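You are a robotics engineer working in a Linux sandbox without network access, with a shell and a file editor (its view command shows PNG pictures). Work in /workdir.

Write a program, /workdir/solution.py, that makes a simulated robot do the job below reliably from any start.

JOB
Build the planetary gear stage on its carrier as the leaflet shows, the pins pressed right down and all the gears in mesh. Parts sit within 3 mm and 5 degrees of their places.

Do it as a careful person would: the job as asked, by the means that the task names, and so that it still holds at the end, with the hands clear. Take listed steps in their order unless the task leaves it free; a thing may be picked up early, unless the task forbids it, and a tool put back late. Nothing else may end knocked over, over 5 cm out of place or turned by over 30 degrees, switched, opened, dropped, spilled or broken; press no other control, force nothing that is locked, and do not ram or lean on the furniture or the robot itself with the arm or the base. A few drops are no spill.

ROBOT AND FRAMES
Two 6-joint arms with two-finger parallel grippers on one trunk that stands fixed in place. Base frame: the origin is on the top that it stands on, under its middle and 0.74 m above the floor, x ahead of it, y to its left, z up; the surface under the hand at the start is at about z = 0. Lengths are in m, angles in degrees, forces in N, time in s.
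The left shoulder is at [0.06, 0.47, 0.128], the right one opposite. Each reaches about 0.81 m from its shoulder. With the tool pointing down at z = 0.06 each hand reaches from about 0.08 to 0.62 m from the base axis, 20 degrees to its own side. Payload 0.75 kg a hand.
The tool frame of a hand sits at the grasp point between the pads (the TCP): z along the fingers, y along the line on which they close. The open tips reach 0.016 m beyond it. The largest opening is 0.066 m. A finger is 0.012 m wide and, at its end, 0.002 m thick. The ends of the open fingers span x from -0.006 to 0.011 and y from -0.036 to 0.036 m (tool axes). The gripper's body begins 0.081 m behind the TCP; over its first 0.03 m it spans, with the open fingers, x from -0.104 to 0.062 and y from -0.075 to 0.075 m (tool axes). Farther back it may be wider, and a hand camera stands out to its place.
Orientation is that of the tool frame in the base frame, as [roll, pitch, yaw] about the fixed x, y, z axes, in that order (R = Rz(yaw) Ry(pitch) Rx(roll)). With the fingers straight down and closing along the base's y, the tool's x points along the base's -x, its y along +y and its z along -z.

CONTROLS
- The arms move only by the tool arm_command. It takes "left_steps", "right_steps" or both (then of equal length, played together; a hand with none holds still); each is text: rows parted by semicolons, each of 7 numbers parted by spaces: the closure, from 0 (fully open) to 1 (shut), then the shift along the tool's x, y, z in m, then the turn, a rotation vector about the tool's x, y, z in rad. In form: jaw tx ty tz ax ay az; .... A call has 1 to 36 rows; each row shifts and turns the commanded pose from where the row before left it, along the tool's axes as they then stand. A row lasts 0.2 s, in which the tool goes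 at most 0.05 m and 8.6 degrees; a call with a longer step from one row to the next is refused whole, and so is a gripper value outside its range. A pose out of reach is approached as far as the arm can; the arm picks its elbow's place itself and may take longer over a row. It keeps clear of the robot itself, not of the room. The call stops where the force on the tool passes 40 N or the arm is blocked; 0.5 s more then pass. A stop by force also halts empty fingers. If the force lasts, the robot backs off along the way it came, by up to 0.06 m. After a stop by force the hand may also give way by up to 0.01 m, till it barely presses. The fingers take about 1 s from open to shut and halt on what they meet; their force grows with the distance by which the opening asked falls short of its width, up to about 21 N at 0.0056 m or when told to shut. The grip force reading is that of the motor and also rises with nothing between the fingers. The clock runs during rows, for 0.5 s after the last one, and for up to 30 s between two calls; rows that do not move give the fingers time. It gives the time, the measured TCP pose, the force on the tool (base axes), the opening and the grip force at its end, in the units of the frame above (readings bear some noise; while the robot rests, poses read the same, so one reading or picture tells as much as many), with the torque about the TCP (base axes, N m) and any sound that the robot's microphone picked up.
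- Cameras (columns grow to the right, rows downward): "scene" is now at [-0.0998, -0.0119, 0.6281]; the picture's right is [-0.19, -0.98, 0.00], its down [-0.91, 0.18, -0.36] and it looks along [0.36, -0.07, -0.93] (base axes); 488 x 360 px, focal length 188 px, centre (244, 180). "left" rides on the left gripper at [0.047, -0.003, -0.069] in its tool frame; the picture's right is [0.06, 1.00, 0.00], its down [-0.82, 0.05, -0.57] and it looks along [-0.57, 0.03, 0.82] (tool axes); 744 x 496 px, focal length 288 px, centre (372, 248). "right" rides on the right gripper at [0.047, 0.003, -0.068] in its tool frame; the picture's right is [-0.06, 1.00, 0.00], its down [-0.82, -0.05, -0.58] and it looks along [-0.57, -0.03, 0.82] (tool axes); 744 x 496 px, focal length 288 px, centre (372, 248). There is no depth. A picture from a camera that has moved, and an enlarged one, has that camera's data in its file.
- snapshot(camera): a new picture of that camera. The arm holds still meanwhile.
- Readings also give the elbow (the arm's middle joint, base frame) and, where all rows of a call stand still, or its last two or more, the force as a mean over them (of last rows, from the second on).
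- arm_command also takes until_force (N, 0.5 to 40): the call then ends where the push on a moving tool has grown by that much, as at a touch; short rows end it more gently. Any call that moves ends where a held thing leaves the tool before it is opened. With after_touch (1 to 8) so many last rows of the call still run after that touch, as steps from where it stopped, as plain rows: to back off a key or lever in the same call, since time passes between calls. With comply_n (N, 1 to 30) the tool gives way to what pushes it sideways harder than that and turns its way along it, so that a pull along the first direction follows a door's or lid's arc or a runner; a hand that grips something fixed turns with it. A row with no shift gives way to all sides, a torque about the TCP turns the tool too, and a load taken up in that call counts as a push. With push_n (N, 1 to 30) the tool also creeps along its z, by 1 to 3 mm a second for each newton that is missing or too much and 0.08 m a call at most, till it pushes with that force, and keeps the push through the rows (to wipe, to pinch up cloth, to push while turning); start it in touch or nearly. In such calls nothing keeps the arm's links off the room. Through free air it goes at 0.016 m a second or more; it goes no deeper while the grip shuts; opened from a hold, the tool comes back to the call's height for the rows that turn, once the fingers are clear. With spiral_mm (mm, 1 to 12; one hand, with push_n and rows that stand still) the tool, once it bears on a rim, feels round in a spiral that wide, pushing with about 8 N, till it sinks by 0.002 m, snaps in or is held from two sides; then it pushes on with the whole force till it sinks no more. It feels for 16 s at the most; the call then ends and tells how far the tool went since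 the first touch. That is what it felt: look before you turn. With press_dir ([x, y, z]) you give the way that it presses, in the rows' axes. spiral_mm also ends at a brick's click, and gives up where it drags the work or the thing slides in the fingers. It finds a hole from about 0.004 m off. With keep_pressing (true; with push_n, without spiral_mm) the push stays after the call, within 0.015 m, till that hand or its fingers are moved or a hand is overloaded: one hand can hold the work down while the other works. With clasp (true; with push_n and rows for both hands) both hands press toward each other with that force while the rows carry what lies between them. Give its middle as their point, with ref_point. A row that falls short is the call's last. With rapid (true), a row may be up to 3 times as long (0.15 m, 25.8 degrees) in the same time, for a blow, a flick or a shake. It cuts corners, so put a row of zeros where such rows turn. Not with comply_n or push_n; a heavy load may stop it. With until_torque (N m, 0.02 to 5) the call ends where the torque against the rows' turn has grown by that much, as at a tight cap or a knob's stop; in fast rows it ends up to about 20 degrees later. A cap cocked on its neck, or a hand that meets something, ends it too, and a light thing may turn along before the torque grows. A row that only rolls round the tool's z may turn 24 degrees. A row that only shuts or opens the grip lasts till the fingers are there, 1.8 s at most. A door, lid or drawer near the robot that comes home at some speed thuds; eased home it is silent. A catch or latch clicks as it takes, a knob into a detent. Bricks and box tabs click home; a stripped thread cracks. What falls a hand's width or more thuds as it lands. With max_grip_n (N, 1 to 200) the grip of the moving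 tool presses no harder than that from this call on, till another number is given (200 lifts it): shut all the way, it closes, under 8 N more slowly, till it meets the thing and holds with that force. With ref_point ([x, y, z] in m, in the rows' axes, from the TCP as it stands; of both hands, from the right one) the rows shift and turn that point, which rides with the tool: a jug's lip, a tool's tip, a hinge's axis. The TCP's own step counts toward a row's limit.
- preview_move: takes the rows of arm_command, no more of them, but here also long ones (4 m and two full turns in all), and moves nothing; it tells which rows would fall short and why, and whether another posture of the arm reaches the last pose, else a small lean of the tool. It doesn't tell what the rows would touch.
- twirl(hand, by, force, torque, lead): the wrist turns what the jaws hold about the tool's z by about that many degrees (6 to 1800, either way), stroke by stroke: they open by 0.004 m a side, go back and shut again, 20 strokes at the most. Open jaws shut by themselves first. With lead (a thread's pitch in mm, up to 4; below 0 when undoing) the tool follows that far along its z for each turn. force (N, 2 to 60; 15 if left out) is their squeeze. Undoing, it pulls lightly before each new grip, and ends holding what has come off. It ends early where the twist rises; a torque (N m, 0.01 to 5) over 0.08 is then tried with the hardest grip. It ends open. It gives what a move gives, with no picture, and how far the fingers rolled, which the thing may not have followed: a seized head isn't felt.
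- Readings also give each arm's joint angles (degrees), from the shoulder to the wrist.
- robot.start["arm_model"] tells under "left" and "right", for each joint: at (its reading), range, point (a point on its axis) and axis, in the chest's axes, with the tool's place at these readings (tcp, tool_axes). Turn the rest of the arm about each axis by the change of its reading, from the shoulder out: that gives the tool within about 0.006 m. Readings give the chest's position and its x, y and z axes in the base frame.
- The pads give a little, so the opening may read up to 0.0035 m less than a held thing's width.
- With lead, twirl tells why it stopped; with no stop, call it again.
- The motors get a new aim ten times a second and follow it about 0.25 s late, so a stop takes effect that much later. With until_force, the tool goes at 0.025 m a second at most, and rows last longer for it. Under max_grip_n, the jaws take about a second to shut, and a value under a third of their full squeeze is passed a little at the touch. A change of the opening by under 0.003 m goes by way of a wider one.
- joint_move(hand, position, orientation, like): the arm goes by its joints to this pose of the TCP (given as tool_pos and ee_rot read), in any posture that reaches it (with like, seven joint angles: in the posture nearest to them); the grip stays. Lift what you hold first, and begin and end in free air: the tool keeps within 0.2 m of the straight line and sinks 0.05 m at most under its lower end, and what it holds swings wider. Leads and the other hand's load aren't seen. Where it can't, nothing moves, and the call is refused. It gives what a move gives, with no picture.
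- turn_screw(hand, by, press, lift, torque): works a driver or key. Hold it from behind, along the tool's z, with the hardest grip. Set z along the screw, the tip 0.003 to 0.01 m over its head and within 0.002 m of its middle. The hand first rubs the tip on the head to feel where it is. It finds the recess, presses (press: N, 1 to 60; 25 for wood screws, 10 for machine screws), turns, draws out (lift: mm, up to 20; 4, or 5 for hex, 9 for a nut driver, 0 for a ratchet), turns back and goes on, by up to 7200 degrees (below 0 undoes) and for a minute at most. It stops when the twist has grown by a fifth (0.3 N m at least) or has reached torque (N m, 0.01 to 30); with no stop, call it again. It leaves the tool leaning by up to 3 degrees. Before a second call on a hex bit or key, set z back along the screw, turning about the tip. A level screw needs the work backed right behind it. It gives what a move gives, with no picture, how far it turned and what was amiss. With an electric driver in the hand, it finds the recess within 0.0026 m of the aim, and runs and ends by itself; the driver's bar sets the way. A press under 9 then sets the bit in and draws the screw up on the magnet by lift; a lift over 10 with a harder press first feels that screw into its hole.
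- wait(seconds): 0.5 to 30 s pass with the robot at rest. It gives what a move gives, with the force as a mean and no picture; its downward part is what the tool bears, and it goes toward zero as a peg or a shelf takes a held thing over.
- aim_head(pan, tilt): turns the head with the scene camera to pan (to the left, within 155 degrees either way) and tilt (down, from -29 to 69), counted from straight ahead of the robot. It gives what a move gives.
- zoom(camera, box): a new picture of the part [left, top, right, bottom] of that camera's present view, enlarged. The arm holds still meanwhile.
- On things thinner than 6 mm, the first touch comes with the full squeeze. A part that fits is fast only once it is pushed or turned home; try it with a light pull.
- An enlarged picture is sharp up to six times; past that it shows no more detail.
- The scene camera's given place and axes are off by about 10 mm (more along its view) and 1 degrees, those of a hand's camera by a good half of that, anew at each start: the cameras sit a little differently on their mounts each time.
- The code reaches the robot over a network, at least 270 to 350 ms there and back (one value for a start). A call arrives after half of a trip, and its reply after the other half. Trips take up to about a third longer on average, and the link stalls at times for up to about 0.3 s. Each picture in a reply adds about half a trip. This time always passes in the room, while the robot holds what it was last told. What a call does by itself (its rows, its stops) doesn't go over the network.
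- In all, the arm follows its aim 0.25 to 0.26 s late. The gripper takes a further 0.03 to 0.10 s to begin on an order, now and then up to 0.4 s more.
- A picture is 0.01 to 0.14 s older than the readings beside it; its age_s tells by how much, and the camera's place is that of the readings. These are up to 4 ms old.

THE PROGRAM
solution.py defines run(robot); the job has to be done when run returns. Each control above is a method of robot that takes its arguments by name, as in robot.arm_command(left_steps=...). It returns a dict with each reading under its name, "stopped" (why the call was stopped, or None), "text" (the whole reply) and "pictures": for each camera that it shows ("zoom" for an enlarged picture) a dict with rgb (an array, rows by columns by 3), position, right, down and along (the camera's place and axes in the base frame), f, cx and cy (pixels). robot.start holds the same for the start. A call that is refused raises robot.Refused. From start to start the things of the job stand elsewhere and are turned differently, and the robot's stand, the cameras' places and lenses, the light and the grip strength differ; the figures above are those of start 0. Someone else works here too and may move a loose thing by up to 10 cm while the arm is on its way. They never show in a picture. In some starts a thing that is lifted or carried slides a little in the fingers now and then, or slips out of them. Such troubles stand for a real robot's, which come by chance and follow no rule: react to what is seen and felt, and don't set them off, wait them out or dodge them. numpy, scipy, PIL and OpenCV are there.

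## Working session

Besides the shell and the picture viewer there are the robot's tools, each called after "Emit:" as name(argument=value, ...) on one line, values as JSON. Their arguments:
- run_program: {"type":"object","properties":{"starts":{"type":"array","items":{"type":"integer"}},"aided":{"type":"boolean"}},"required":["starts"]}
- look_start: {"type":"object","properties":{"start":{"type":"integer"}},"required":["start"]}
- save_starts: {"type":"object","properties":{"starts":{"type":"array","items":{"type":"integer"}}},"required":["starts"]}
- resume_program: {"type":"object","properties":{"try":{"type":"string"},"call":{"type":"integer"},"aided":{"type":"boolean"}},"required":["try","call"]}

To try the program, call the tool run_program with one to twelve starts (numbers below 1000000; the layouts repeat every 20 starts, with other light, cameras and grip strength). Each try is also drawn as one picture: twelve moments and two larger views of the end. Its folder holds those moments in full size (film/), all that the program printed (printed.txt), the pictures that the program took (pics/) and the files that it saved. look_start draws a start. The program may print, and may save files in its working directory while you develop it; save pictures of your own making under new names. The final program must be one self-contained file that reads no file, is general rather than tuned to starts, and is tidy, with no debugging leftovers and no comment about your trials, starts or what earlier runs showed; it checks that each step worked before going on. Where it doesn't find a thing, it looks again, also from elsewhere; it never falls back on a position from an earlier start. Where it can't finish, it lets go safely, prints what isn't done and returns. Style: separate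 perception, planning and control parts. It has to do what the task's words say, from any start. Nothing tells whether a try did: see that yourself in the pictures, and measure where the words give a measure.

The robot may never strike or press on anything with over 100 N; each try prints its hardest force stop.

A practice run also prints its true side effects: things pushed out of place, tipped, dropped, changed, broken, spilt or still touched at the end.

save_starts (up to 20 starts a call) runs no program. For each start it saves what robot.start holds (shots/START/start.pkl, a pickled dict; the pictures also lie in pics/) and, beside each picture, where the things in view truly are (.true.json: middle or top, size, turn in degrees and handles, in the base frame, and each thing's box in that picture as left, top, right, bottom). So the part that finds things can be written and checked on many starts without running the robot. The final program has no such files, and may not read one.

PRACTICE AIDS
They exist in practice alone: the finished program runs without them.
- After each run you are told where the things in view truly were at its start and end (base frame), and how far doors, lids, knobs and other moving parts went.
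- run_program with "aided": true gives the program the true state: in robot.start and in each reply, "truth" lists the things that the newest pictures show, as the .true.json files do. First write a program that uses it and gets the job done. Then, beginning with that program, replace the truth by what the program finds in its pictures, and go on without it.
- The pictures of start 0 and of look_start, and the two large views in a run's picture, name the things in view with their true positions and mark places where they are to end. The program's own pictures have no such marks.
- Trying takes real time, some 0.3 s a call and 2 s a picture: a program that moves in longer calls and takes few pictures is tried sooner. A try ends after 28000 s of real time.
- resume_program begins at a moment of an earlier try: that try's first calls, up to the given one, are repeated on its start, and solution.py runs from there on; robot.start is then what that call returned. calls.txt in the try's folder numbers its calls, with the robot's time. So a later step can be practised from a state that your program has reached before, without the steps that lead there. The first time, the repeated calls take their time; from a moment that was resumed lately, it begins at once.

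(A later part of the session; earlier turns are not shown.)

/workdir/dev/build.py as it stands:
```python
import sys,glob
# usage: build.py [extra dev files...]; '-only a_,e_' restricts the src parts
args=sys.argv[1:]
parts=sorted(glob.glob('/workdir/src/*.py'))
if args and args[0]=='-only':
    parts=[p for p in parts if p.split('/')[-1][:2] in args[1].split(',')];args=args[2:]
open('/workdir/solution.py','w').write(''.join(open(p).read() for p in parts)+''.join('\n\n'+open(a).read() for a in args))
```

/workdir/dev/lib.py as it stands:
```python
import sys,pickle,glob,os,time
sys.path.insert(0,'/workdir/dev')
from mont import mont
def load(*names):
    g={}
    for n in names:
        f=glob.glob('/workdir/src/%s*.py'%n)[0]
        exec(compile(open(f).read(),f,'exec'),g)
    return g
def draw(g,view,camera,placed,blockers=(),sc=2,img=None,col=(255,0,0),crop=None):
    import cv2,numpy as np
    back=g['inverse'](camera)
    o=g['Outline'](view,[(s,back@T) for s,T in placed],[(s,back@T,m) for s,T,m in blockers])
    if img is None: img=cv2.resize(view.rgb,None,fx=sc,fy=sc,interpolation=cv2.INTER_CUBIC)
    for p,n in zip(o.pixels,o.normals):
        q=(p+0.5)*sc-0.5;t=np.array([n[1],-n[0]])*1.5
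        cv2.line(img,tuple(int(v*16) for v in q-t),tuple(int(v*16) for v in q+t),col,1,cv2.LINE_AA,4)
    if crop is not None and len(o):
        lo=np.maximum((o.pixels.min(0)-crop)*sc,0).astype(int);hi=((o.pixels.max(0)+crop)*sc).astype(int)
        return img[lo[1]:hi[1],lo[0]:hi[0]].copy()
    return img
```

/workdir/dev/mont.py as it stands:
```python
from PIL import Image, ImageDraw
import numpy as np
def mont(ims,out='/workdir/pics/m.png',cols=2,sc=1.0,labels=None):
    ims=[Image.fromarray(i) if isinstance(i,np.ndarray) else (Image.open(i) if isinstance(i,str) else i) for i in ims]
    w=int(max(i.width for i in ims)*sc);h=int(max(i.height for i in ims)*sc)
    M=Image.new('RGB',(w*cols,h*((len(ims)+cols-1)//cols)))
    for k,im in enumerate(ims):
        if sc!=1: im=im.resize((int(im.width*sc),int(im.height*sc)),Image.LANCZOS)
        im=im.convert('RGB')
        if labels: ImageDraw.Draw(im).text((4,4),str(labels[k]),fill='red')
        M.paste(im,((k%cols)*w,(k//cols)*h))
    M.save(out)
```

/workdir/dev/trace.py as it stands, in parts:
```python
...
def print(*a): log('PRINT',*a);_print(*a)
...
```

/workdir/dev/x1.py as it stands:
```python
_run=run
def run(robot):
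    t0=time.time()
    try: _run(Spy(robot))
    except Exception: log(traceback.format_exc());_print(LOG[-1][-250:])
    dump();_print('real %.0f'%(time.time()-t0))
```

Emit:
run_program(starts=[601,606,608,612,613,614,615,616,617,619,620,622])

```text
start 601: the program ran to its end; ended at 739 s after 314 calls; force stops 0; side effects: none; picture: runs/033_start601/film.png
truly, at the start (base frame, m): flanged bronze bush middle [0.014, 0.125, 0.008], turned -90.0 degrees; planet gear middle [0.013, -0.097, 0.007], turned -74.0 degrees; flanged bronze bush middle [-0.035, 0.134, 0.008], turned -53.0 degrees; planet gear middle [0.155, -0.215, 0.007], turned -91.0 degrees; flanged bronze bush middle [0.02, 0.169, 0.008], turned -110.0 degrees; planet gear middle [0.09, -0.25, 0.007], turned -43.0 degrees; sun gear shaft middle [0.215, -0.389, 0.036], turned -90.0 degrees; carrier plate middle [0.219, 0.238, 0.01], turned -95.0 degrees; ring gear middle [0.227, 0.1, 0.007], turned -101.0 degrees; planet pin middle [0.215, -0.251, 0.024], turned -90.0 degrees; planet pin middle [0.215, -0.293, 0.024], turned -90.0 degrees; planet pin middle [0.215, -0.335, 0.024], turned -90.0 degrees; steel parts dish middle [0.495, 0.43, 0.021], turned -90.0 degrees; paint brush middle [0.515, -0.51, 0.008], turned -76.0 degrees
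truly, at the end (base frame, m): planet gear middle [0.133, -0.078, 0.035], turned 52.0 degrees; flanged bronze bush middle [0.133, -0.021, 0.034], turned -15.0 degrees; planet gear middle [0.133, -0.021, 0.035], turned -88.0 degrees; planet gear middle [0.183, -0.049, 0.035], turned -47.0 degrees; sun gear shaft middle [0.15, -0.05, 0.046], turned -27.0 degrees; carrier plate middle [0.158, -0.049, 0.053], turned -90.0 degrees; ring gear middle [0.15, -0.049, 0.035], turned -84.0 degrees; planet pin middle [0.133, -0.079, 0.034], turned -71.0 degrees; planet pin middle [0.133, -0.021, 0.034], turned -61.0 degrees; planet pin middle [0.183, -0.05, 0.034], turned -60.0 degrees; steel parts dish middle [0.495, 0.43, 0.021], turned -90.0 degrees; paint brush middle [0.515, -0.51, 0.008], turned -76.0 degrees
The gear stage is built.

start 606: the program ran to its end; ended at 947 s after 411 calls; force stops 0; side effects: none; picture: runs/033_start606/film.png
truly, at the start (base frame, m): flanged bronze bush middle [0.052, 0.11, 0.008], turned -105.0 degrees; planet gear middle [0.018, -0.111, 0.007], turned -72.0 degrees; flanged bronze bush middle [-0.007, 0.098, 0.008], turned -121.0 degrees; planet gear middle [0.075, -0.203, 0.007], turned -118.0 degrees; flanged bronze bush middle [-0.028, 0.256, 0.008], turned -95.0 degrees; planet gear middle [-0.028, -0.265, 0.007], turned -42.0 degrees; sun gear shaft middle [0.215, -0.389, 0.036], turned -90.0 degrees; carrier plate middle [0.207, 0.299, 0.01], turned -59.0 degrees; ring gear middle [0.203, 0.105, 0.007], turned -57.0 degrees; planet pin middle [0.215, -0.251, 0.024], turned -90.0 degrees; planet pin middle [0.215, -0.293, 0.024], turned -90.0 degrees; planet pin middle [0.215, -0.335, 0.024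], turned -90.0 degrees; steel parts dish middle [0.495, 0.43, 0.021], turned -90.0 degrees; paint brush middle [0.515, -0.51, 0.008], turned -76.0 degrees; gear stage leaflet middle [0.452, 0.062, 0.133], turned -75.0 degrees
truly, at the end (base frame, m): flanged bronze bush middle [0.133, -0.021, 0.034], turned -120.0 degrees; planet gear middle [0.133, -0.079, 0.035], turned -44.0 degrees; planet gear middle [0.133, -0.021, 0.035], turned -121.0 degrees; planet gear middle [0.183, -0.05, 0.035], turned -103.0 degrees; sun gear shaft middle [0.15, -0.05, 0.046], turned -33.0 degrees; carrier plate middle [0.158, -0.049, 0.053], turned -90.0 degrees; ring gear middle [0.15, -0.049, 0.035], turned -12.0 degrees; planet pin middle [0.133, -0.079, 0.034], turned -67.0 degrees; planet pin middle [0.133, -0.021, 0.034], turned -61.0 degrees; planet pin middle [0.183, -0.05, 0.035], turned -60.0 degrees; steel parts dish middle [0.495, 0.43, 0.021], turned -90.0 degrees; paint brush middle [0.515, -0.51, 0.008], turned -76.0 degrees
Trying again: the bush isn't where it was.
Trying again: the left arm was stopped on its way.
The gear stage is built.

start 608: the program ran to its end; ended at 754 s after 315 calls; force stops 0; side effects: none; picture: runs/033_start608/film.png
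truly, at the start (base frame, m): flanged bronze bush middle [0.096, 0.112, 0.008], turned -53.0 degrees; planet gear middle [0.139, -0.232, 0.007], turned -76.0 degrees; flanged bronze bush middle [0.037, 0.19, 0.008], turned -117.0 degrees; planet gear middle [0.059, -0.251, 0.007], turned -54.0 degrees; flanged bronze bush middle [-0.033, 0.237, 0.008], turned -52.0 degrees; planet gear middle [0.127, -0.312, 0.007], turned -79.0 degrees; sun gear shaft middle [0.215, -0.389, 0.036], turned -90.0 degrees; carrier plate middle [0.251, 0.322, 0.01], turned -75.0 degrees; ring gear middle [0.216, 0.133, 0.007], turned -110.0 degrees; planet pin middle [0.215, -0.251, 0.024], turned -90.0 degrees; planet pin middle [0.215, -0.293, 0.024], turned -90.0 degrees; planet pin middle [0.215, -0.335, 0.024], turned -90.0 degrees; steel parts dish middle [0.495, 0.43, 0.021], turned -90.0 degrees; gear stage leaflet middle [0.466, -0.079, 0.133], turned -79.0 degrees; paint brush middle [0.515, -0.51, 0.008], turned -76.0 degrees
truly, at the end (base frame, m): planet gear middle [0.133, -0.022, 0.035], turned -69.0 degrees; planet gear middle [0.183, -0.05, 0.035], turned -65.0 degrees; planet gear middle [0.133, -0.079, 0.035], turned -89.0 degrees; sun gear shaft middle [0.15, -0.05, 0.046], turned -51.0 degrees; carrier plate middle [0.158, -0.051, 0.053], turned -90.0 degrees; ring gear middle [0.15, -0.049, 0.035], turned -91.0 degrees; planet pin middle [0.134, -0.079, 0.035], turned -68.0 degrees; planet pin middle [0.133, -0.022, 0.034], turned -62.0 degrees; planet pin middle [0.183, -0.05, 0.035], turned -60.0 degrees; steel parts dish middle [0.495, 0.43, 0.021], turned -90.0 degrees; paint brush middle [0.515, -0.51, 0.008], turned -76.0 degrees
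The gear stage is built.

start 612: the program ran to its end; ended at 764 s after 326 calls; force stops 0; side effects: none; picture: runs/033_start612/film.png
truly, at the start (base frame, m): flanged bronze bush middle [0.117, 0.08, 0.008], turned -104.0 degrees; planet gear middle [-0.019, -0.151, 0.007], turned -71.0 degrees; flanged bronze bush middle [0.108, 0.226, 0.008], turned -64.0 degrees; planet gear middle [0.115, -0.283, 0.007], turned -109.0 degrees; flanged bronze bush middle [0.073, 0.292, 0.008], turned -93.0 degrees; planet gear middle [-0.007, -0.28, 0.007], turned -99.0 degrees; sun gear shaft middle [0.215, -0.389, 0.036], turned -90.0 degrees; carrier plate middle [0.191, 0.33, 0.01], turned -33.0 degrees; ring gear middle [0.221, 0.146, 0.007], turned -84.0 degrees; steel parts dish middle [0.495, 0.43, 0.021], turned -90.0 degrees; paint brush middle [0.515, -0.51, 0.008], turned -76.0 degrees; gear stage leaflet middle [0.411, -0.028, 0.133], turned -89.0 degrees
truly, at the end (base frame, m): planet gear middle [0.134, -0.079, 0.035], turned -106.0 degrees; planet gear middle [0.183, -0.05, 0.035], turned -105.0 degrees; planet gear middle [0.133, -0.022, 0.035], turned -126.0 degrees; sun gear shaft middle [0.15, -0.05, 0.046], turned -52.0 degrees; carrier plate middle [0.146, -0.043, 0.053], turned 30.0 degrees; ring gear middle [0.15, -0.05, 0.035], turned -125.0 degrees; planet pin middle [0.133, -0.079, 0.034], turned -63.0 degrees; planet pin middle [0.133, -0.021, 0.034], turned -60.0 degrees; planet pin middle [0.183, -0.05, 0.034], turned -60.0 degrees; steel parts dish middle [0.495, 0.43, 0.021], turned -90.0 degrees; paint brush middle [0.515, -0.51, 0.008], turned -76.0 degrees
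Trying again: the left arm was stopped on its way.
The gear stage is built.

start 613: the program ran to its end; ended at 717 s after 321 calls; force stops 0; side effects: none; picture: runs/033_start613/film.png
truly, at the start (base frame, m): flanged bronze bush middle [0.002, 0.192, 0.008], turned -76.0 degrees; planet gear middle [0.164, -0.1, 0.007], turned -112.0 degrees; flanged bronze bush middle [0.05, 0.193, 0.008], turned -118.0 degrees; planet gear middle [0.083, -0.158, 0.007], turned -58.0 degrees; flanged bronze bush middle [-0.046, 0.273, 0.008], turned -96.0 degrees; planet gear middle [0.094, -0.279, 0.007], turned -88.0 degrees; sun gear shaft middle [0.215, -0.289, 0.036], turned -90.0 degrees; carrier plate middle [0.279, 0.417, 0.01], turned -54.0 degrees; ring gear middle [0.232, 0.21, 0.007], turned -107.0 degrees; planet pin middle [0.215, -0.151, 0.024], turned -90.0 degrees; planet pin middle [0.215, -0.193, 0.024], turned -90.0 degrees; planet pin middle [0.215, -0.235, 0.024], turned -90.0 degrees; steel parts dish middle [0.495, 0.53, 0.021], turned -90.0 degrees; gear stage leaflet middle [0.461, 0.119, 0.133], turned -98.0 degrees; paint brush middle [0.515, -0.41, 0.008], turned -76.0 degrees
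truly, at the end (base frame, m): planet gear middle [0.133, 0.021, 0.035], turned -98.0 degrees; planet gear middle [0.133, 0.079, 0.035], turned -56.0 degrees; planet gear middle [0.183, 0.05, 0.035], turned -93.0 degrees; sun gear shaft middle [0.15, 0.05, 0.046], turned -66.0 degrees; carrier plate middle [0.146, 0.043, 0.053], turned 150.0 degrees; ring gear middle [0.149, 0.051, 0.035], turned -108.0 degrees; planet pin middle [0.133, 0.021, 0.034], turned -74.0 degrees; planet pin middle [0.134, 0.079, 0.034], turned -45.0 degrees; planet pin middle [0.183, 0.05, 0.034], turned -75.0 degrees; steel parts dish middle [0.495, 0.53, 0.021], turned -90.0 degrees; paint brush middle [0.515, -0.41, 0.008], turned -76.0 degrees; gear stage leaflet middle [0.461, 0.119, 0.133], turned -98.0 degrees
Trying again: the plate isn't where it was.
The gear stage is built.

start 614: the program ran to its end; ended at 733 s after 316 calls; force stops 0; side effects: none; picture: runs/033_start614/film.png
truly, at the start (base frame, m): flanged bronze bush middle [0.041, 0.09, 0.008], turned -66.0 degrees; planet gear middle [0.143, -0.181, 0.007], turned -58.0 degrees; flanged bronze bush middle [0.062, 0.177, 0.008], turned -83.0 degrees; planet gear middle [0.074, -0.284, 0.007], turned -98.0 degrees; flanged bronze bush middle [-0.027, 0.12, 0.008], turned -66.0 degrees; planet gear middle [0.006, -0.304, 0.007], turned -72.0 degrees; sun gear shaft middle [0.215, -0.389, 0.036], turned -90.0 degrees; carrier plate middle [0.191, 0.342, 0.01], turned -70.0 degrees; ring gear middle [0.197, 0.131, 0.007], turned -104.0 degrees; planet pin middle [0.215, -0.251, 0.024], turned -90.0 degrees; planet pin middle [0.215, -0.293, 0.024], turned -90.0 degrees; planet pin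 middle [0.215, -0.335, 0.024], turned -90.0 degrees; gear stage leaflet middle [0.44, 0.022, 0.133], turned -81.0 degrees; paint brush middle [0.515, -0.51, 0.008], turned -76.0 degrees
truly, at the end (base frame, m): planet gear middle [0.133, -0.021, 0.035], turned -45.0 degrees; planet gear middle [0.183, -0.049, 0.035], turned -105.0 degrees; planet gear middle [0.133, -0.078, 0.035], turned -67.0 degrees; sun gear shaft middle [0.15, -0.05, 0.046], turned -53.0 degrees; carrier plate middle [0.158, -0.049, 0.053], turned -90.0 degrees; ring gear middle [0.149, -0.049, 0.035], turned -55.0 degrees; planet pin middle [0.133, -0.078, 0.035], turned -67.0 degrees; planet pin middle [0.133, -0.021, 0.035], turned -52.0 degrees; planet pin middle [0.183, -0.049, 0.035], turned -52.0 degrees; steel parts dish middle [0.495, 0.43, 0.021], turned -90.0 degrees; paint brush middle [0.515, -0.51, 0.008], turned -76.0 degrees
The gear stage is built.

start 615: the program ran to its end; ended at 806 s after 367 calls; force stops 0; side effects: none; picture: runs/033_start615/film.png
truly, at the start (base frame, m): flanged bronze bush middle [0.05, 0.101, 0.008], turned -110.0 degrees; planet gear middle [0.092, -0.146, 0.007], turned -66.0 degrees; flanged bronze bush middle [0.106, 0.218, 0.008], turned -83.0 degrees; planet gear middle [0.11, -0.24, 0.007], turned -71.0 degrees; flanged bronze bush middle [-0.02, 0.24, 0.008], turned -114.0 degrees; planet gear middle [-0.023, -0.314, 0.007], turned -106.0 degrees; sun gear shaft middle [0.215, -0.339, 0.036], turned -90.0 degrees; carrier plate middle [0.186, 0.337, 0.01], turned -70.0 degrees; ring gear middle [0.246, 0.168, 0.007], turned -93.0 degrees; planet pin middle [0.215, -0.201, 0.024], turned -90.0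 degrees; planet pin middle [0.215, -0.243, 0.024], turned -90.0 degrees; planet pin middle [0.215, -0.285, 0.024], turned -90.0 degrees; steel parts dish middle [0.495, 0.48, 0.021], turned -90.0 degrees; paint brush middle [0.515, -0.46, 0.008], turned -76.0 degrees; gear stage leaflet middle [0.465, -0.054, 0.133], turned -93.0 degrees
truly, at the end (base frame, m): planet gear middle [0.133, -0.028, 0.035], turned -70.0 degrees; flanged bronze bush middle [0.133, 0.029, 0.034], turned -84.0 degrees; planet gear middle [0.133, 0.029, 0.035], turned -69.0 degrees; planet gear middle [0.183, 0.0, 0.035], turned -128.0 degrees; sun gear shaft middle [0.15, 0.0, 0.046], turned -49.0 degrees; carrier plate middle [0.158, 0.0, 0.053], turned -90.0 degrees; ring gear middle [0.15, 0.001, 0.035], turned -84.0 degrees; planet pin middle [0.133, -0.029, 0.034], turned -75.0 degrees; planet pin middle [0.133, 0.029, 0.035], turned -66.0 degrees; planet pin middle [0.183, 0.0, 0.034], turned -61.0 degrees; steel parts dish middle [0.495, 0.48, 0.021], turned -90.0 degrees; paint brush middle [0.515, -0.46, 0.008], turned -76.0 degrees
The gear stage is built.

start 616: the program ran to its end; ended at 775 s after 322 calls; force stops 0; side effects: none; picture: runs/033_start616/film.png
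truly, at the start (base frame, m): flanged bronze bush middle [0.25, -0.24, 0.008], turned 104.0 degrees; planet gear middle [0.241, 0.057, 0.007], turned 126.0 degrees; flanged bronze bush middle [0.255, -0.319, 0.008], turned 72.0 degrees; planet gear middle [0.24, 0.147, 0.007], turned 112.0 degrees; flanged bronze bush middle [0.141, -0.281, 0.008], turned 73.0 degrees; planet gear middle [0.131, 0.145, 0.007], turned 92.0 degrees; sun gear shaft middle [0.035, 0.239, 0.036], turned 90.0 degrees; carrier plate middle [0.199, -0.472, 0.01], turned 92.0 degrees; ring gear middle [0.02, -0.243, 0.007], turned 64.0 degrees; planet pin middle [0.035, 0.185, 0.024], turned 90.0 degrees
truly, at the end (base frame, m): planet gear middle [0.067, -0.1, 0.035], turned 117.0 degrees; planet gear middle [0.117, -0.072, 0.035], turned 96.0 degrees; planet gear middle [0.116, -0.129, 0.035], turned 75.0 degrees; sun gear shaft middle [0.1, -0.1, 0.046], turned 100.0 degrees; carrier plate middle [0.091, -0.1, 0.053], turned 90.0 degrees; ring gear middle [0.1, -0.1, 0.035], turned 111.0 degrees; planet pin middle [0.116, -0.071, 0.034], turned 83.0 degrees; planet pin middle [0.116, -0.129, 0.034], turned 96.0 degrees; planet pin middle [0.067, -0.1, 0.034], turned 97.0 degrees
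Trying again: the plate has slid in the fingers.
The gear stage is built.

start 617: the program ran to its end; ended at 859 s after 361 calls; force stops 0; side effects: none; picture: runs/033_start617/film.png
truly, at the start (base frame, m): flanged bronze bush middle [0.098, 0.135, 0.008], turned -112.0 degrees; planet gear middle [0.18, -0.157, 0.007], turned -102.0 degrees; flanged bronze bush middle [0.149, 0.249, 0.008], turned -54.0 degrees; planet gear middle [0.046, -0.249, 0.007], turned -107.0 degrees; flanged bronze bush middle [0.082, 0.3, 0.008], turned -72.0 degrees; planet gear middle [0.143, -0.256, 0.007], turned -108.0 degrees; sun gear shaft middle [0.215, -0.389, 0.036], turned -90.0 degrees; carrier plate middle [0.271, 0.308, 0.01], turned -32.0 degrees; ring gear middle [0.218, 0.122, 0.007], turned -98.0 degrees; planet pin middle [0.215, -0.251, 0.024], turned -90.0 degrees; planet pin middle [0.215, -0.293, 0.024], turned -90.0 degrees; planet pin middle [0.215, -0.335, 0.024], turned -90.0 degrees; steel parts dish middle [0.495, 0.43, 0.021], turned -90.0 degrees; paint brush middle [0.515, -0.51, 0.008], turned -76.0 degrees; gear stage leaflet middle [0.455, -0.013, 0.133], turned -106.0 degrees
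truly, at the end (base frame, m): planet gear middle [0.133, -0.079, 0.035], turned -92.0 degrees; flanged bronze bush middle [0.133, -0.021, 0.034], turned -69.0 degrees; planet gear middle [0.183, -0.05, 0.035], turned -129.0 degrees; planet gear middle [0.134, -0.022, 0.035], turned -111.0 degrees; sun gear shaft middle [0.15, -0.05, 0.046], turned -47.0 degrees; carrier plate middle [0.158, -0.05, 0.053], turned -90.0 degrees; ring gear middle [0.15, -0.049, 0.035], turned -42.0 degrees; planet pin middle [0.134, -0.079, 0.034], turned -68.0 degrees; planet pin middle [0.133, -0.021, 0.034], turned -61.0 degrees; planet pin middle [0.183, -0.05, 0.034], turned -58.0 degrees; steel parts dish middle [0.495, 0.43, 0.021], turned -90.0 degrees; paint brush middle [0.515, -0.51, 0.008], turned -76.0 degrees
Trying again: the ring isn't where it was.
Trying again: the left arm was stopped on its way.
The gear stage is built.

start 619: the program ran to its end; ended at 711 s after 317 calls; force stops 0; side effects: none; picture: runs/033_start619/film.png
truly, at the start (base frame, m): flanged bronze bush middle [0.052, 0.138, 0.008], turned -116.0 degrees; planet gear middle [0.101, -0.173, 0.007], turned -86.0 degrees; flanged bronze bush middle [-0.002, 0.169, 0.008], turned -94.0 degrees; planet gear middle [0.058, -0.263, 0.007], turned -90.0 degrees; flanged bronze bush middle [-0.023, 0.259, 0.008], turned -91.0 degrees; planet gear middle [0.005, -0.339, 0.007], turned -109.0 degrees; sun gear shaft middle [0.215, -0.389, 0.036], turned -90.0 degrees; carrier plate middle [0.148, 0.317, 0.01], turned -72.0 degrees; ring gear middle [0.228, 0.14, 0.007], turned -65.0 degrees; planet pin middle [0.215, -0.251, 0.024], turned -90.0 degrees; planet pin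 middle [0.215, -0.293, 0.024], turned -90.0 degrees; planet pin middle [0.215, -0.335, 0.024], turned -90.0 degrees; steel parts dish middle [0.495, 0.43, 0.021], turned -90.0 degrees; paint brush middle [0.515, -0.51, 0.008], turned -76.0 degrees
truly, at the end (base frame, m): planet gear middle [0.133, -0.021, 0.035], turned -84.0 degrees; planet gear middle [0.183, -0.049, 0.035], turned -104.0 degrees; planet gear middle [0.133, -0.078, 0.035], turned -125.0 degrees; sun gear shaft middle [0.15, -0.05, 0.046], turned -53.0 degrees; carrier plate middle [0.158, -0.05, 0.053], turned -90.0 degrees; ring gear middle [0.149, -0.049, 0.035], turned -47.0 degrees; planet pin middle [0.133, -0.079, 0.035], turned -60.0 degrees; planet pin middle [0.133, -0.021, 0.034], turned -60.0 degrees; planet pin middle [0.183, -0.05, 0.034], turned -60.0 degrees; steel parts dish middle [0.495, 0.43, 0.021], turned -90.0 degrees; paint brush middle [0.515, -0.51, 0.008], turned -76.0 degrees
The gear stage is built.

start 620: the program ran to its end; ended at 739 s after 312 calls; force stops 0; side effects: none; picture: runs/033_start620/film.png
truly, at the start (base frame, m): flanged bronze bush middle [0.077, 0.088, 0.008], turned -70.0 degrees; planet gear middle [0.039, -0.145, 0.007], turned -62.0 degrees; flanged bronze bush middle [0.029, 0.171, 0.008], turned -88.0 degrees; planet gear middle [0.108, -0.314, 0.007], turned -75.0 degrees; flanged bronze bush middle [-0.023, 0.223, 0.008], turned -67.0 degrees; planet gear middle [-0.023, -0.289, 0.007], turned -106.0 degrees; sun gear shaft middle [0.215, -0.389, 0.036], turned -90.0 degrees; carrier plate middle [0.176, 0.289, 0.01], turned -45.0 degrees; ring gear middle [0.249, 0.102, 0.007], turned -102.0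 degrees; planet pin middle [0.215, -0.251, 0.024], turned -90.0 degrees; planet pin middle [0.215, -0.293, 0.024], turned -90.0 degrees; planet pin middle [0.215, -0.335, 0.024], turned -90.0 degrees; gear stage leaflet middle [0.467, -0.004, 0.133], turned -85.0 degrees
truly, at the end (base frame, m): planet gear middle [0.133, -0.022, 0.035], turned -63.0 degrees; planet gear middle [0.134, -0.078, 0.035], turned -44.0 degrees; planet gear middle [0.183, -0.05, 0.035], turned -141.0 degrees; sun gear shaft middle [0.15, -0.05, 0.046], turned -56.0 degrees; carrier plate middle [0.158, -0.05, 0.053], turned -89.0 degrees; ring gear middle [0.15, -0.049, 0.035], turned -60.0 degrees; planet pin middle [0.133, -0.079, 0.034], turned -63.0 degrees; planet pin middle [0.133, -0.021, 0.034], turned -61.0 degrees; planet pin middle [0.183, -0.05, 0.034], turned -57.0 degrees; steel parts dish middle [0.495, 0.43, 0.021], turned -90.0 degrees; paint brush middle [0.515, -0.51, 0.008], turned -76.0 degrees
The gear stage is built.

start 622: the program ran to its end; ended at 858 s after 374 calls; force stops 0; side effects: none; picture: runs/033_start622/film.png
truly, at the start (base frame, m): flanged bronze bush middle [0.023, 0.172, 0.008], turned -128.0 degrees; planet gear middle [0.006, -0.119, 0.007], turned -59.0 degrees; flanged bronze bush middle [-0.023, 0.192, 0.008], turned -84.0 degrees; planet gear middle [0.102, -0.194, 0.007], turned -117.0 degrees; flanged bronze bush middle [0.082, 0.266, 0.008], turned -89.0 degrees; planet gear middle [0.081, -0.312, 0.007], turned -53.0 degrees; sun gear shaft middle [0.215, -0.289, 0.036], turned -90.0 degrees; carrier plate middle [0.262, 0.368, 0.01], turned -98.0 degrees; ring gear middle [0.199, 0.219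, 0.007], turned -119.0 degrees; planet pin middle [0.215, -0.151, 0.024], turned -90.0 degrees; planet pin middle [0.215, -0.193, 0.024], turned -90.0 degrees; planet pin middle [0.215, -0.235, 0.024], turned -90.0 degrees; steel parts dish middle [0.495, 0.53, 0.021], turned -90.0 degrees; paint brush middle [0.515, -0.41, 0.008], turned -76.0 degrees; gear stage leaflet middle [0.458, 0.144, 0.133], turned -84.0 degrees
truly, at the end (base frame, m): planet gear middle [0.133, 0.079, 0.035], turned -88.0 degrees; planet gear middle [0.183, 0.051, 0.035], turned -126.0 degrees; planet gear middle [0.133, 0.022, 0.035], turned -88.0 degrees; sun gear shaft middle [0.15, 0.05, 0.046], turned -50.0 degrees; carrier plate middle [0.158, 0.05, 0.053], turned -90.0 degrees; ring gear middle [0.15, 0.051, 0.035], turned -112.0 degrees; planet pin middle [0.133, 0.021, 0.034], turned -71.0 degrees; planet pin middle [0.133, 0.079, 0.034], turned -44.0 degrees; planet pin middle [0.183, 0.05, 0.034], turned -68.0 degrees; steel parts dish middle [0.495, 0.53, 0.021], turned -90.0 degrees; paint brush middle [0.515, -0.41, 0.008], turned -76.0 degrees; gear stage leaflet middle [0.458, 0.144, 0.133], turned -84.0 degrees
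The gear stage is built.
```

View /workdir/runs/033_start612/film.png

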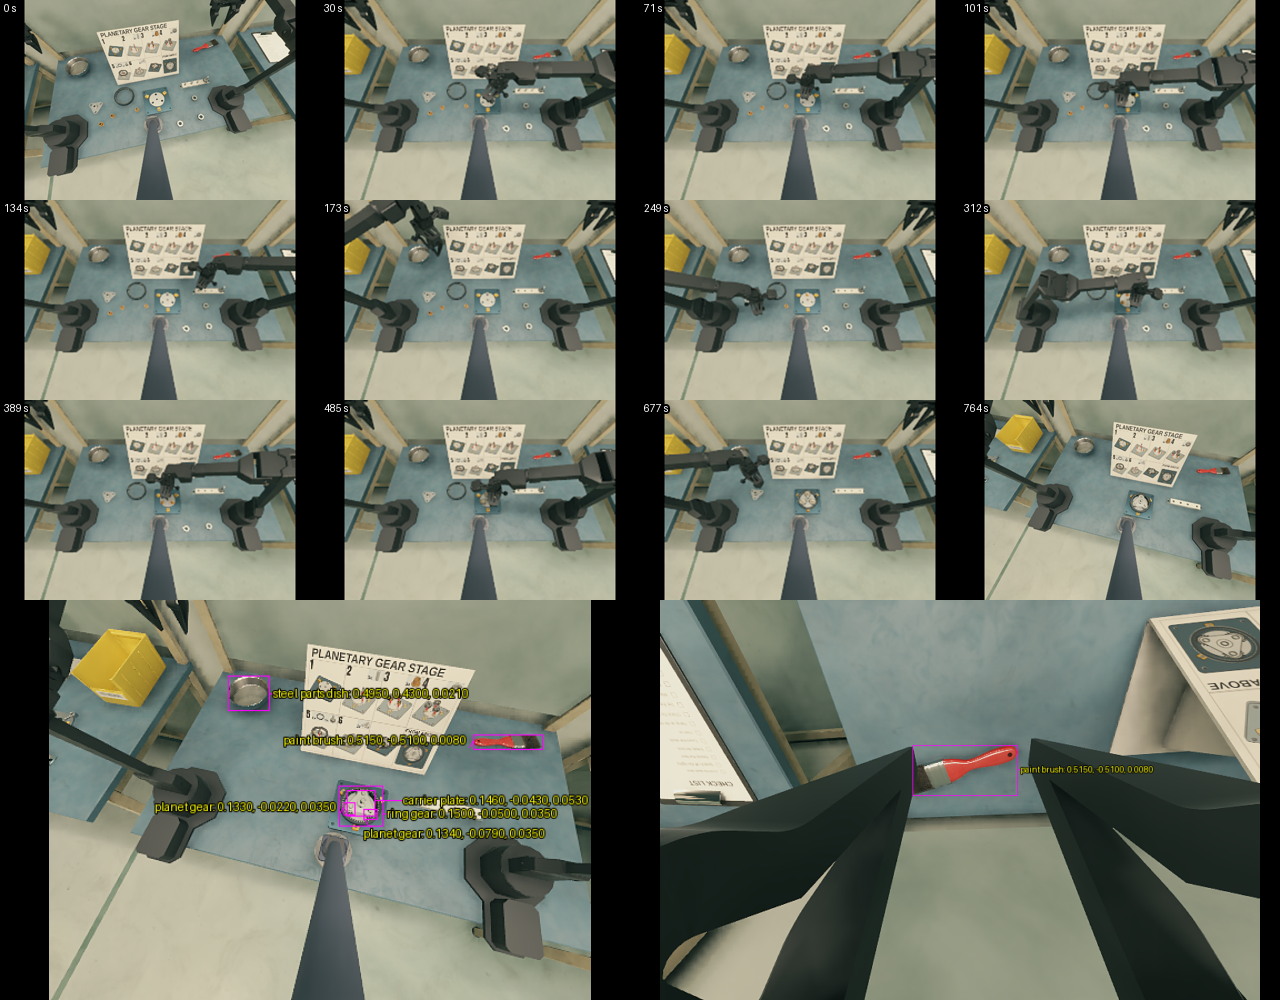

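```bash
cd /workdir; ls pics | head -80; ls runs/033_start612/film; cat shots/1/pics/*scene.true.json | head -c 2500
```

```text
a.png
all0.png
all1.png
b.png
bush.png
c.png
leaf.png
m.png
m1.png
m2.png
parts.png
pin.png
planet.png
ring.png
sun.png
00_0s.png
01_30s.png
02_71s.png
03_101s.png
04_134s.png
05_173s.png
06_249s.png
07_312s.png
08_389s.png
09_485s.png
10_677s.png
11_764s.png
{"time_s": 0.0, "things": [{"name": "flanged bronze bush", "centre": [0.014, 0.125, 0.008], "size": [0.024, 0.024, 0.016], "yaw": -90.0, "tilt": 0, "foot_top_z": [0.0, 0.017], "box": [202, 218, 209, 226]}, {"name": "planet gear", "centre": [0.013, -0.097, 0.007], "size": [0.039, 0.039, 0.014], "yaw": -74.0, "tilt": 0, "foot_top_z": [0.0, 0.014], "box": [268, 213, 281, 226]}, {"name": "flanged bronze bush", "centre": [-0.035, 0.134, 0.008], "size": [0.024, 0.024, 0.016], "yaw": -53.0, "tilt": 0, "foot_top_z": [0.0, 0.017], "box": [198, 234, 206, 242]}, {"name": "planet gear", "centre": [0.155, -0.215, 0.007], "size": [0.039, 0.039, 0.014], "yaw": -91.0, "tilt": 0, "foot_top_z": [0.0, 0.014], "box": [299, 171, 311, 183]}, {"name": "flanged bronze bush", "centre": [0.02, 0.169, 0.008], "size": [0.024, 0.024, 0.016], "yaw": -110.0, "tilt": 0, "foot_top_z": [0.0, 0.017], "box": [188, 217, 196, 225]}, {"name": "planet gear", "centre": [0.09, -0.25, 0.007], "size": [0.039, 0.039, 0.014], "yaw": -43.0, "tilt": 0, "foot_top_z": [0.0, 0.014], "box": [312, 189, 324, 201]}, {"name": "sun gear shaft", "centre": [0.215, -0.389, 0.036], "size": [0.033, 0.033, 0.06], "yaw": -90.0, "tilt": 0, "foot_top_z": [0.006, 0.066], "box": [347, 150, 361, 162]}, {"name": "carrier plate", "centre": [0.219, 0.238, 0.01], "size": [0.082, 0.074, 0.02], "yaw": -95.0, "tilt": 0, "foot_top_z": [0.0, 0.02], "box": [164, 157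, 187, 176]}, {"name": "ring gear", "centre": [0.227, 0.1, 0.007], "size": [0.124, 0.124, 0.014], "yaw": -101.0, "tilt": 0, "foot_top_z": [0.0, 0.014], "box": [197, 146, 232, 178]}, {"name": "planet pin", "centre": [0.215, -0.251, 0.024], "size": [0.012, 0.012, 0.04], "yaw": -90.0, "tilt": 0, "foot_top_z": [0.004, 0.044]}, {"name": "planet pin", "centre": [0.215, -0.293, 0.024], "size": [0.012, 0.012, 0.04], "yaw": -90.0, "tilt": 0, "foot_top_z": [0.004, 0.044]}, {"name": "planet pin", "centre": [0.215, -0.335, 0.024], "size": [0.012, 0.012, 0.04], "yaw": -90.0, "tilt": 0, "foot_top_z": [0.004, 0.044], "box": [334, 154, 342, 161]}, {"name": "steel parts dish", "centre": [0.495, 0.43, 0.021], "size": [0.15, 0.146, 0.042], "yaw": -90.0, "tilt": 0, "foot_top_z": [0.0, 0.042], "box": [112, 86, 151, 119]}, {"name": "paint brush", "centre": [0.515, -0.51, 0.008], "size": [0.22, 0.051, 0.017], "yaw": -76.0, "tilt": 0, "foot_top_z": [0.0, 0.017], "handles": [[0.5, -0.447, 0.008]], "box": [336, 83, 387, 103]}]}
```

```bash
cd /workdir/dev; ls ../runs/033_start612/pics | tail -8; python3 - <<'EOF'
from lib import *
import cv2,numpy as np
ims=[];lab=[]
for r in('612','613','619'):
    f=sorted(glob.glob('/workdir/runs/033_start%s/pics/*.png'%r))[-1];ims.append(cv2.imread(f)[...,::-1].copy());lab.append(r)
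L=cv2.imread('/workdir/pics/leaf.png')[...,::-1];print(L.shape);s=744/L.shape[1];ims.append(cv2.resize(L,None,fx=s,fy=s,interpolation=cv2.INTER_AREA));lab.append('leaflet')
mont(ims,cols=2,labels=lab,out='/workdir/pics/m.png')
EOF
```

```text
353_left.json
353_left.png
359_zoom.json
359_zoom.png
362_zoom.json
362_zoom.png
370_zoom.json
370_zoom.png
(1440, 1952, 3)
```

View /workdir/pics/m.png

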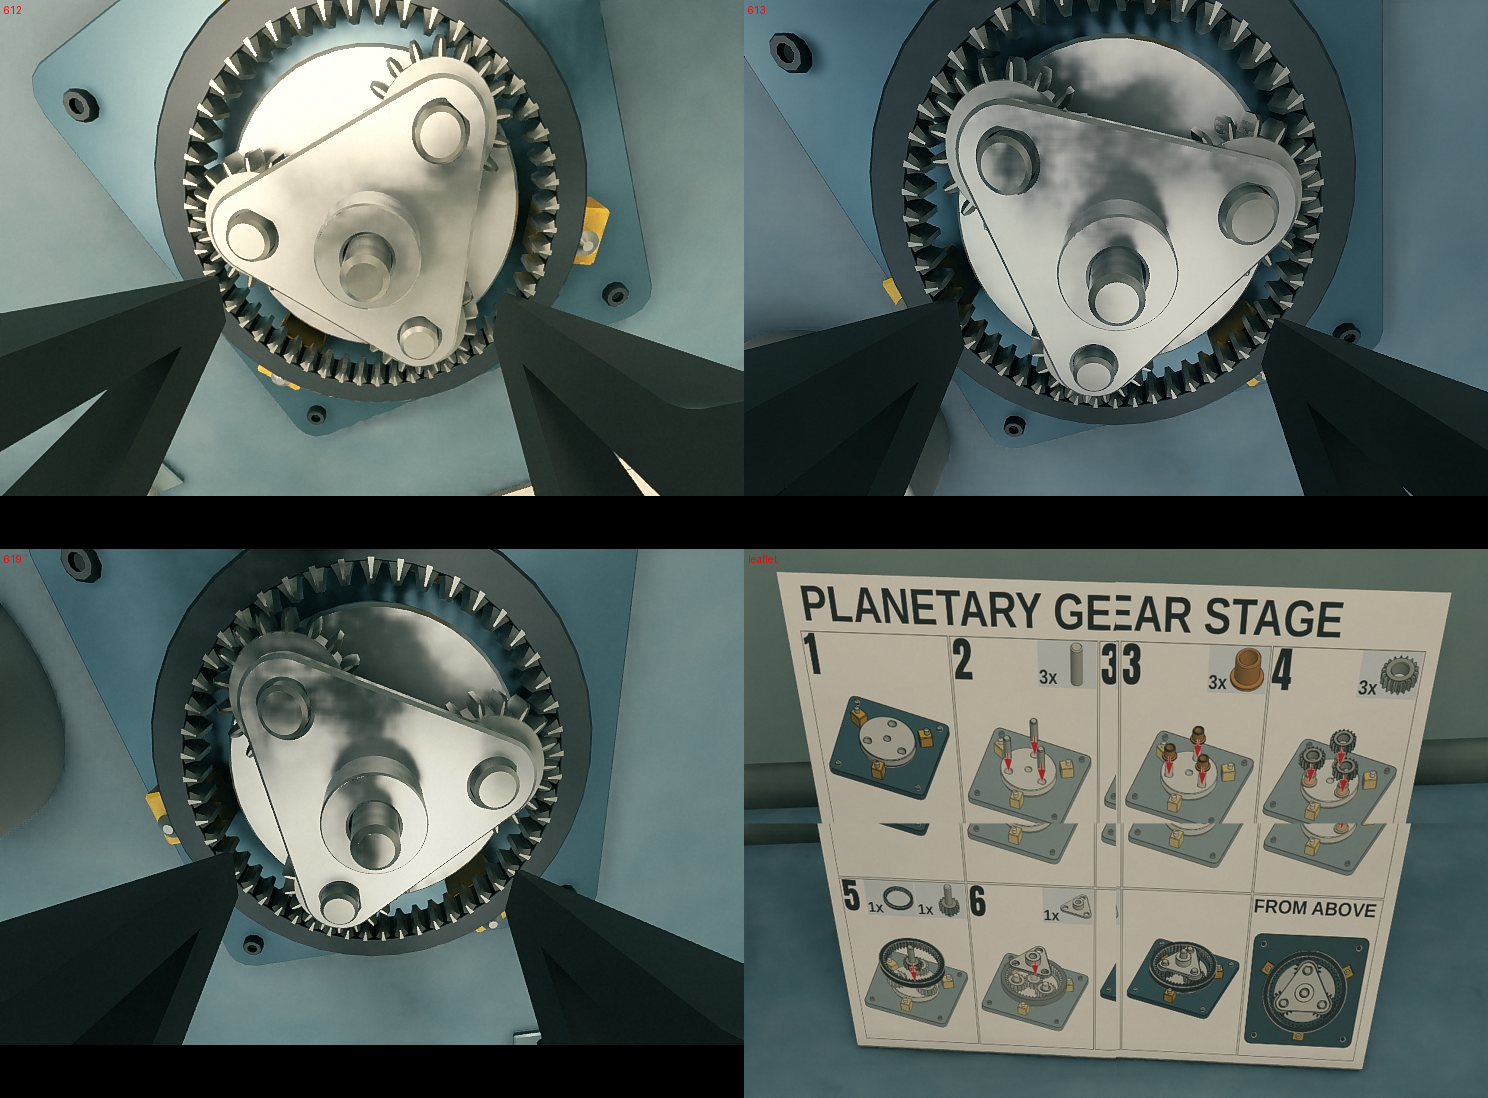

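```bash
cd /workdir; python3 dev/build.py dev/trace.py dev/x1.py
```

```text
(no output)
```

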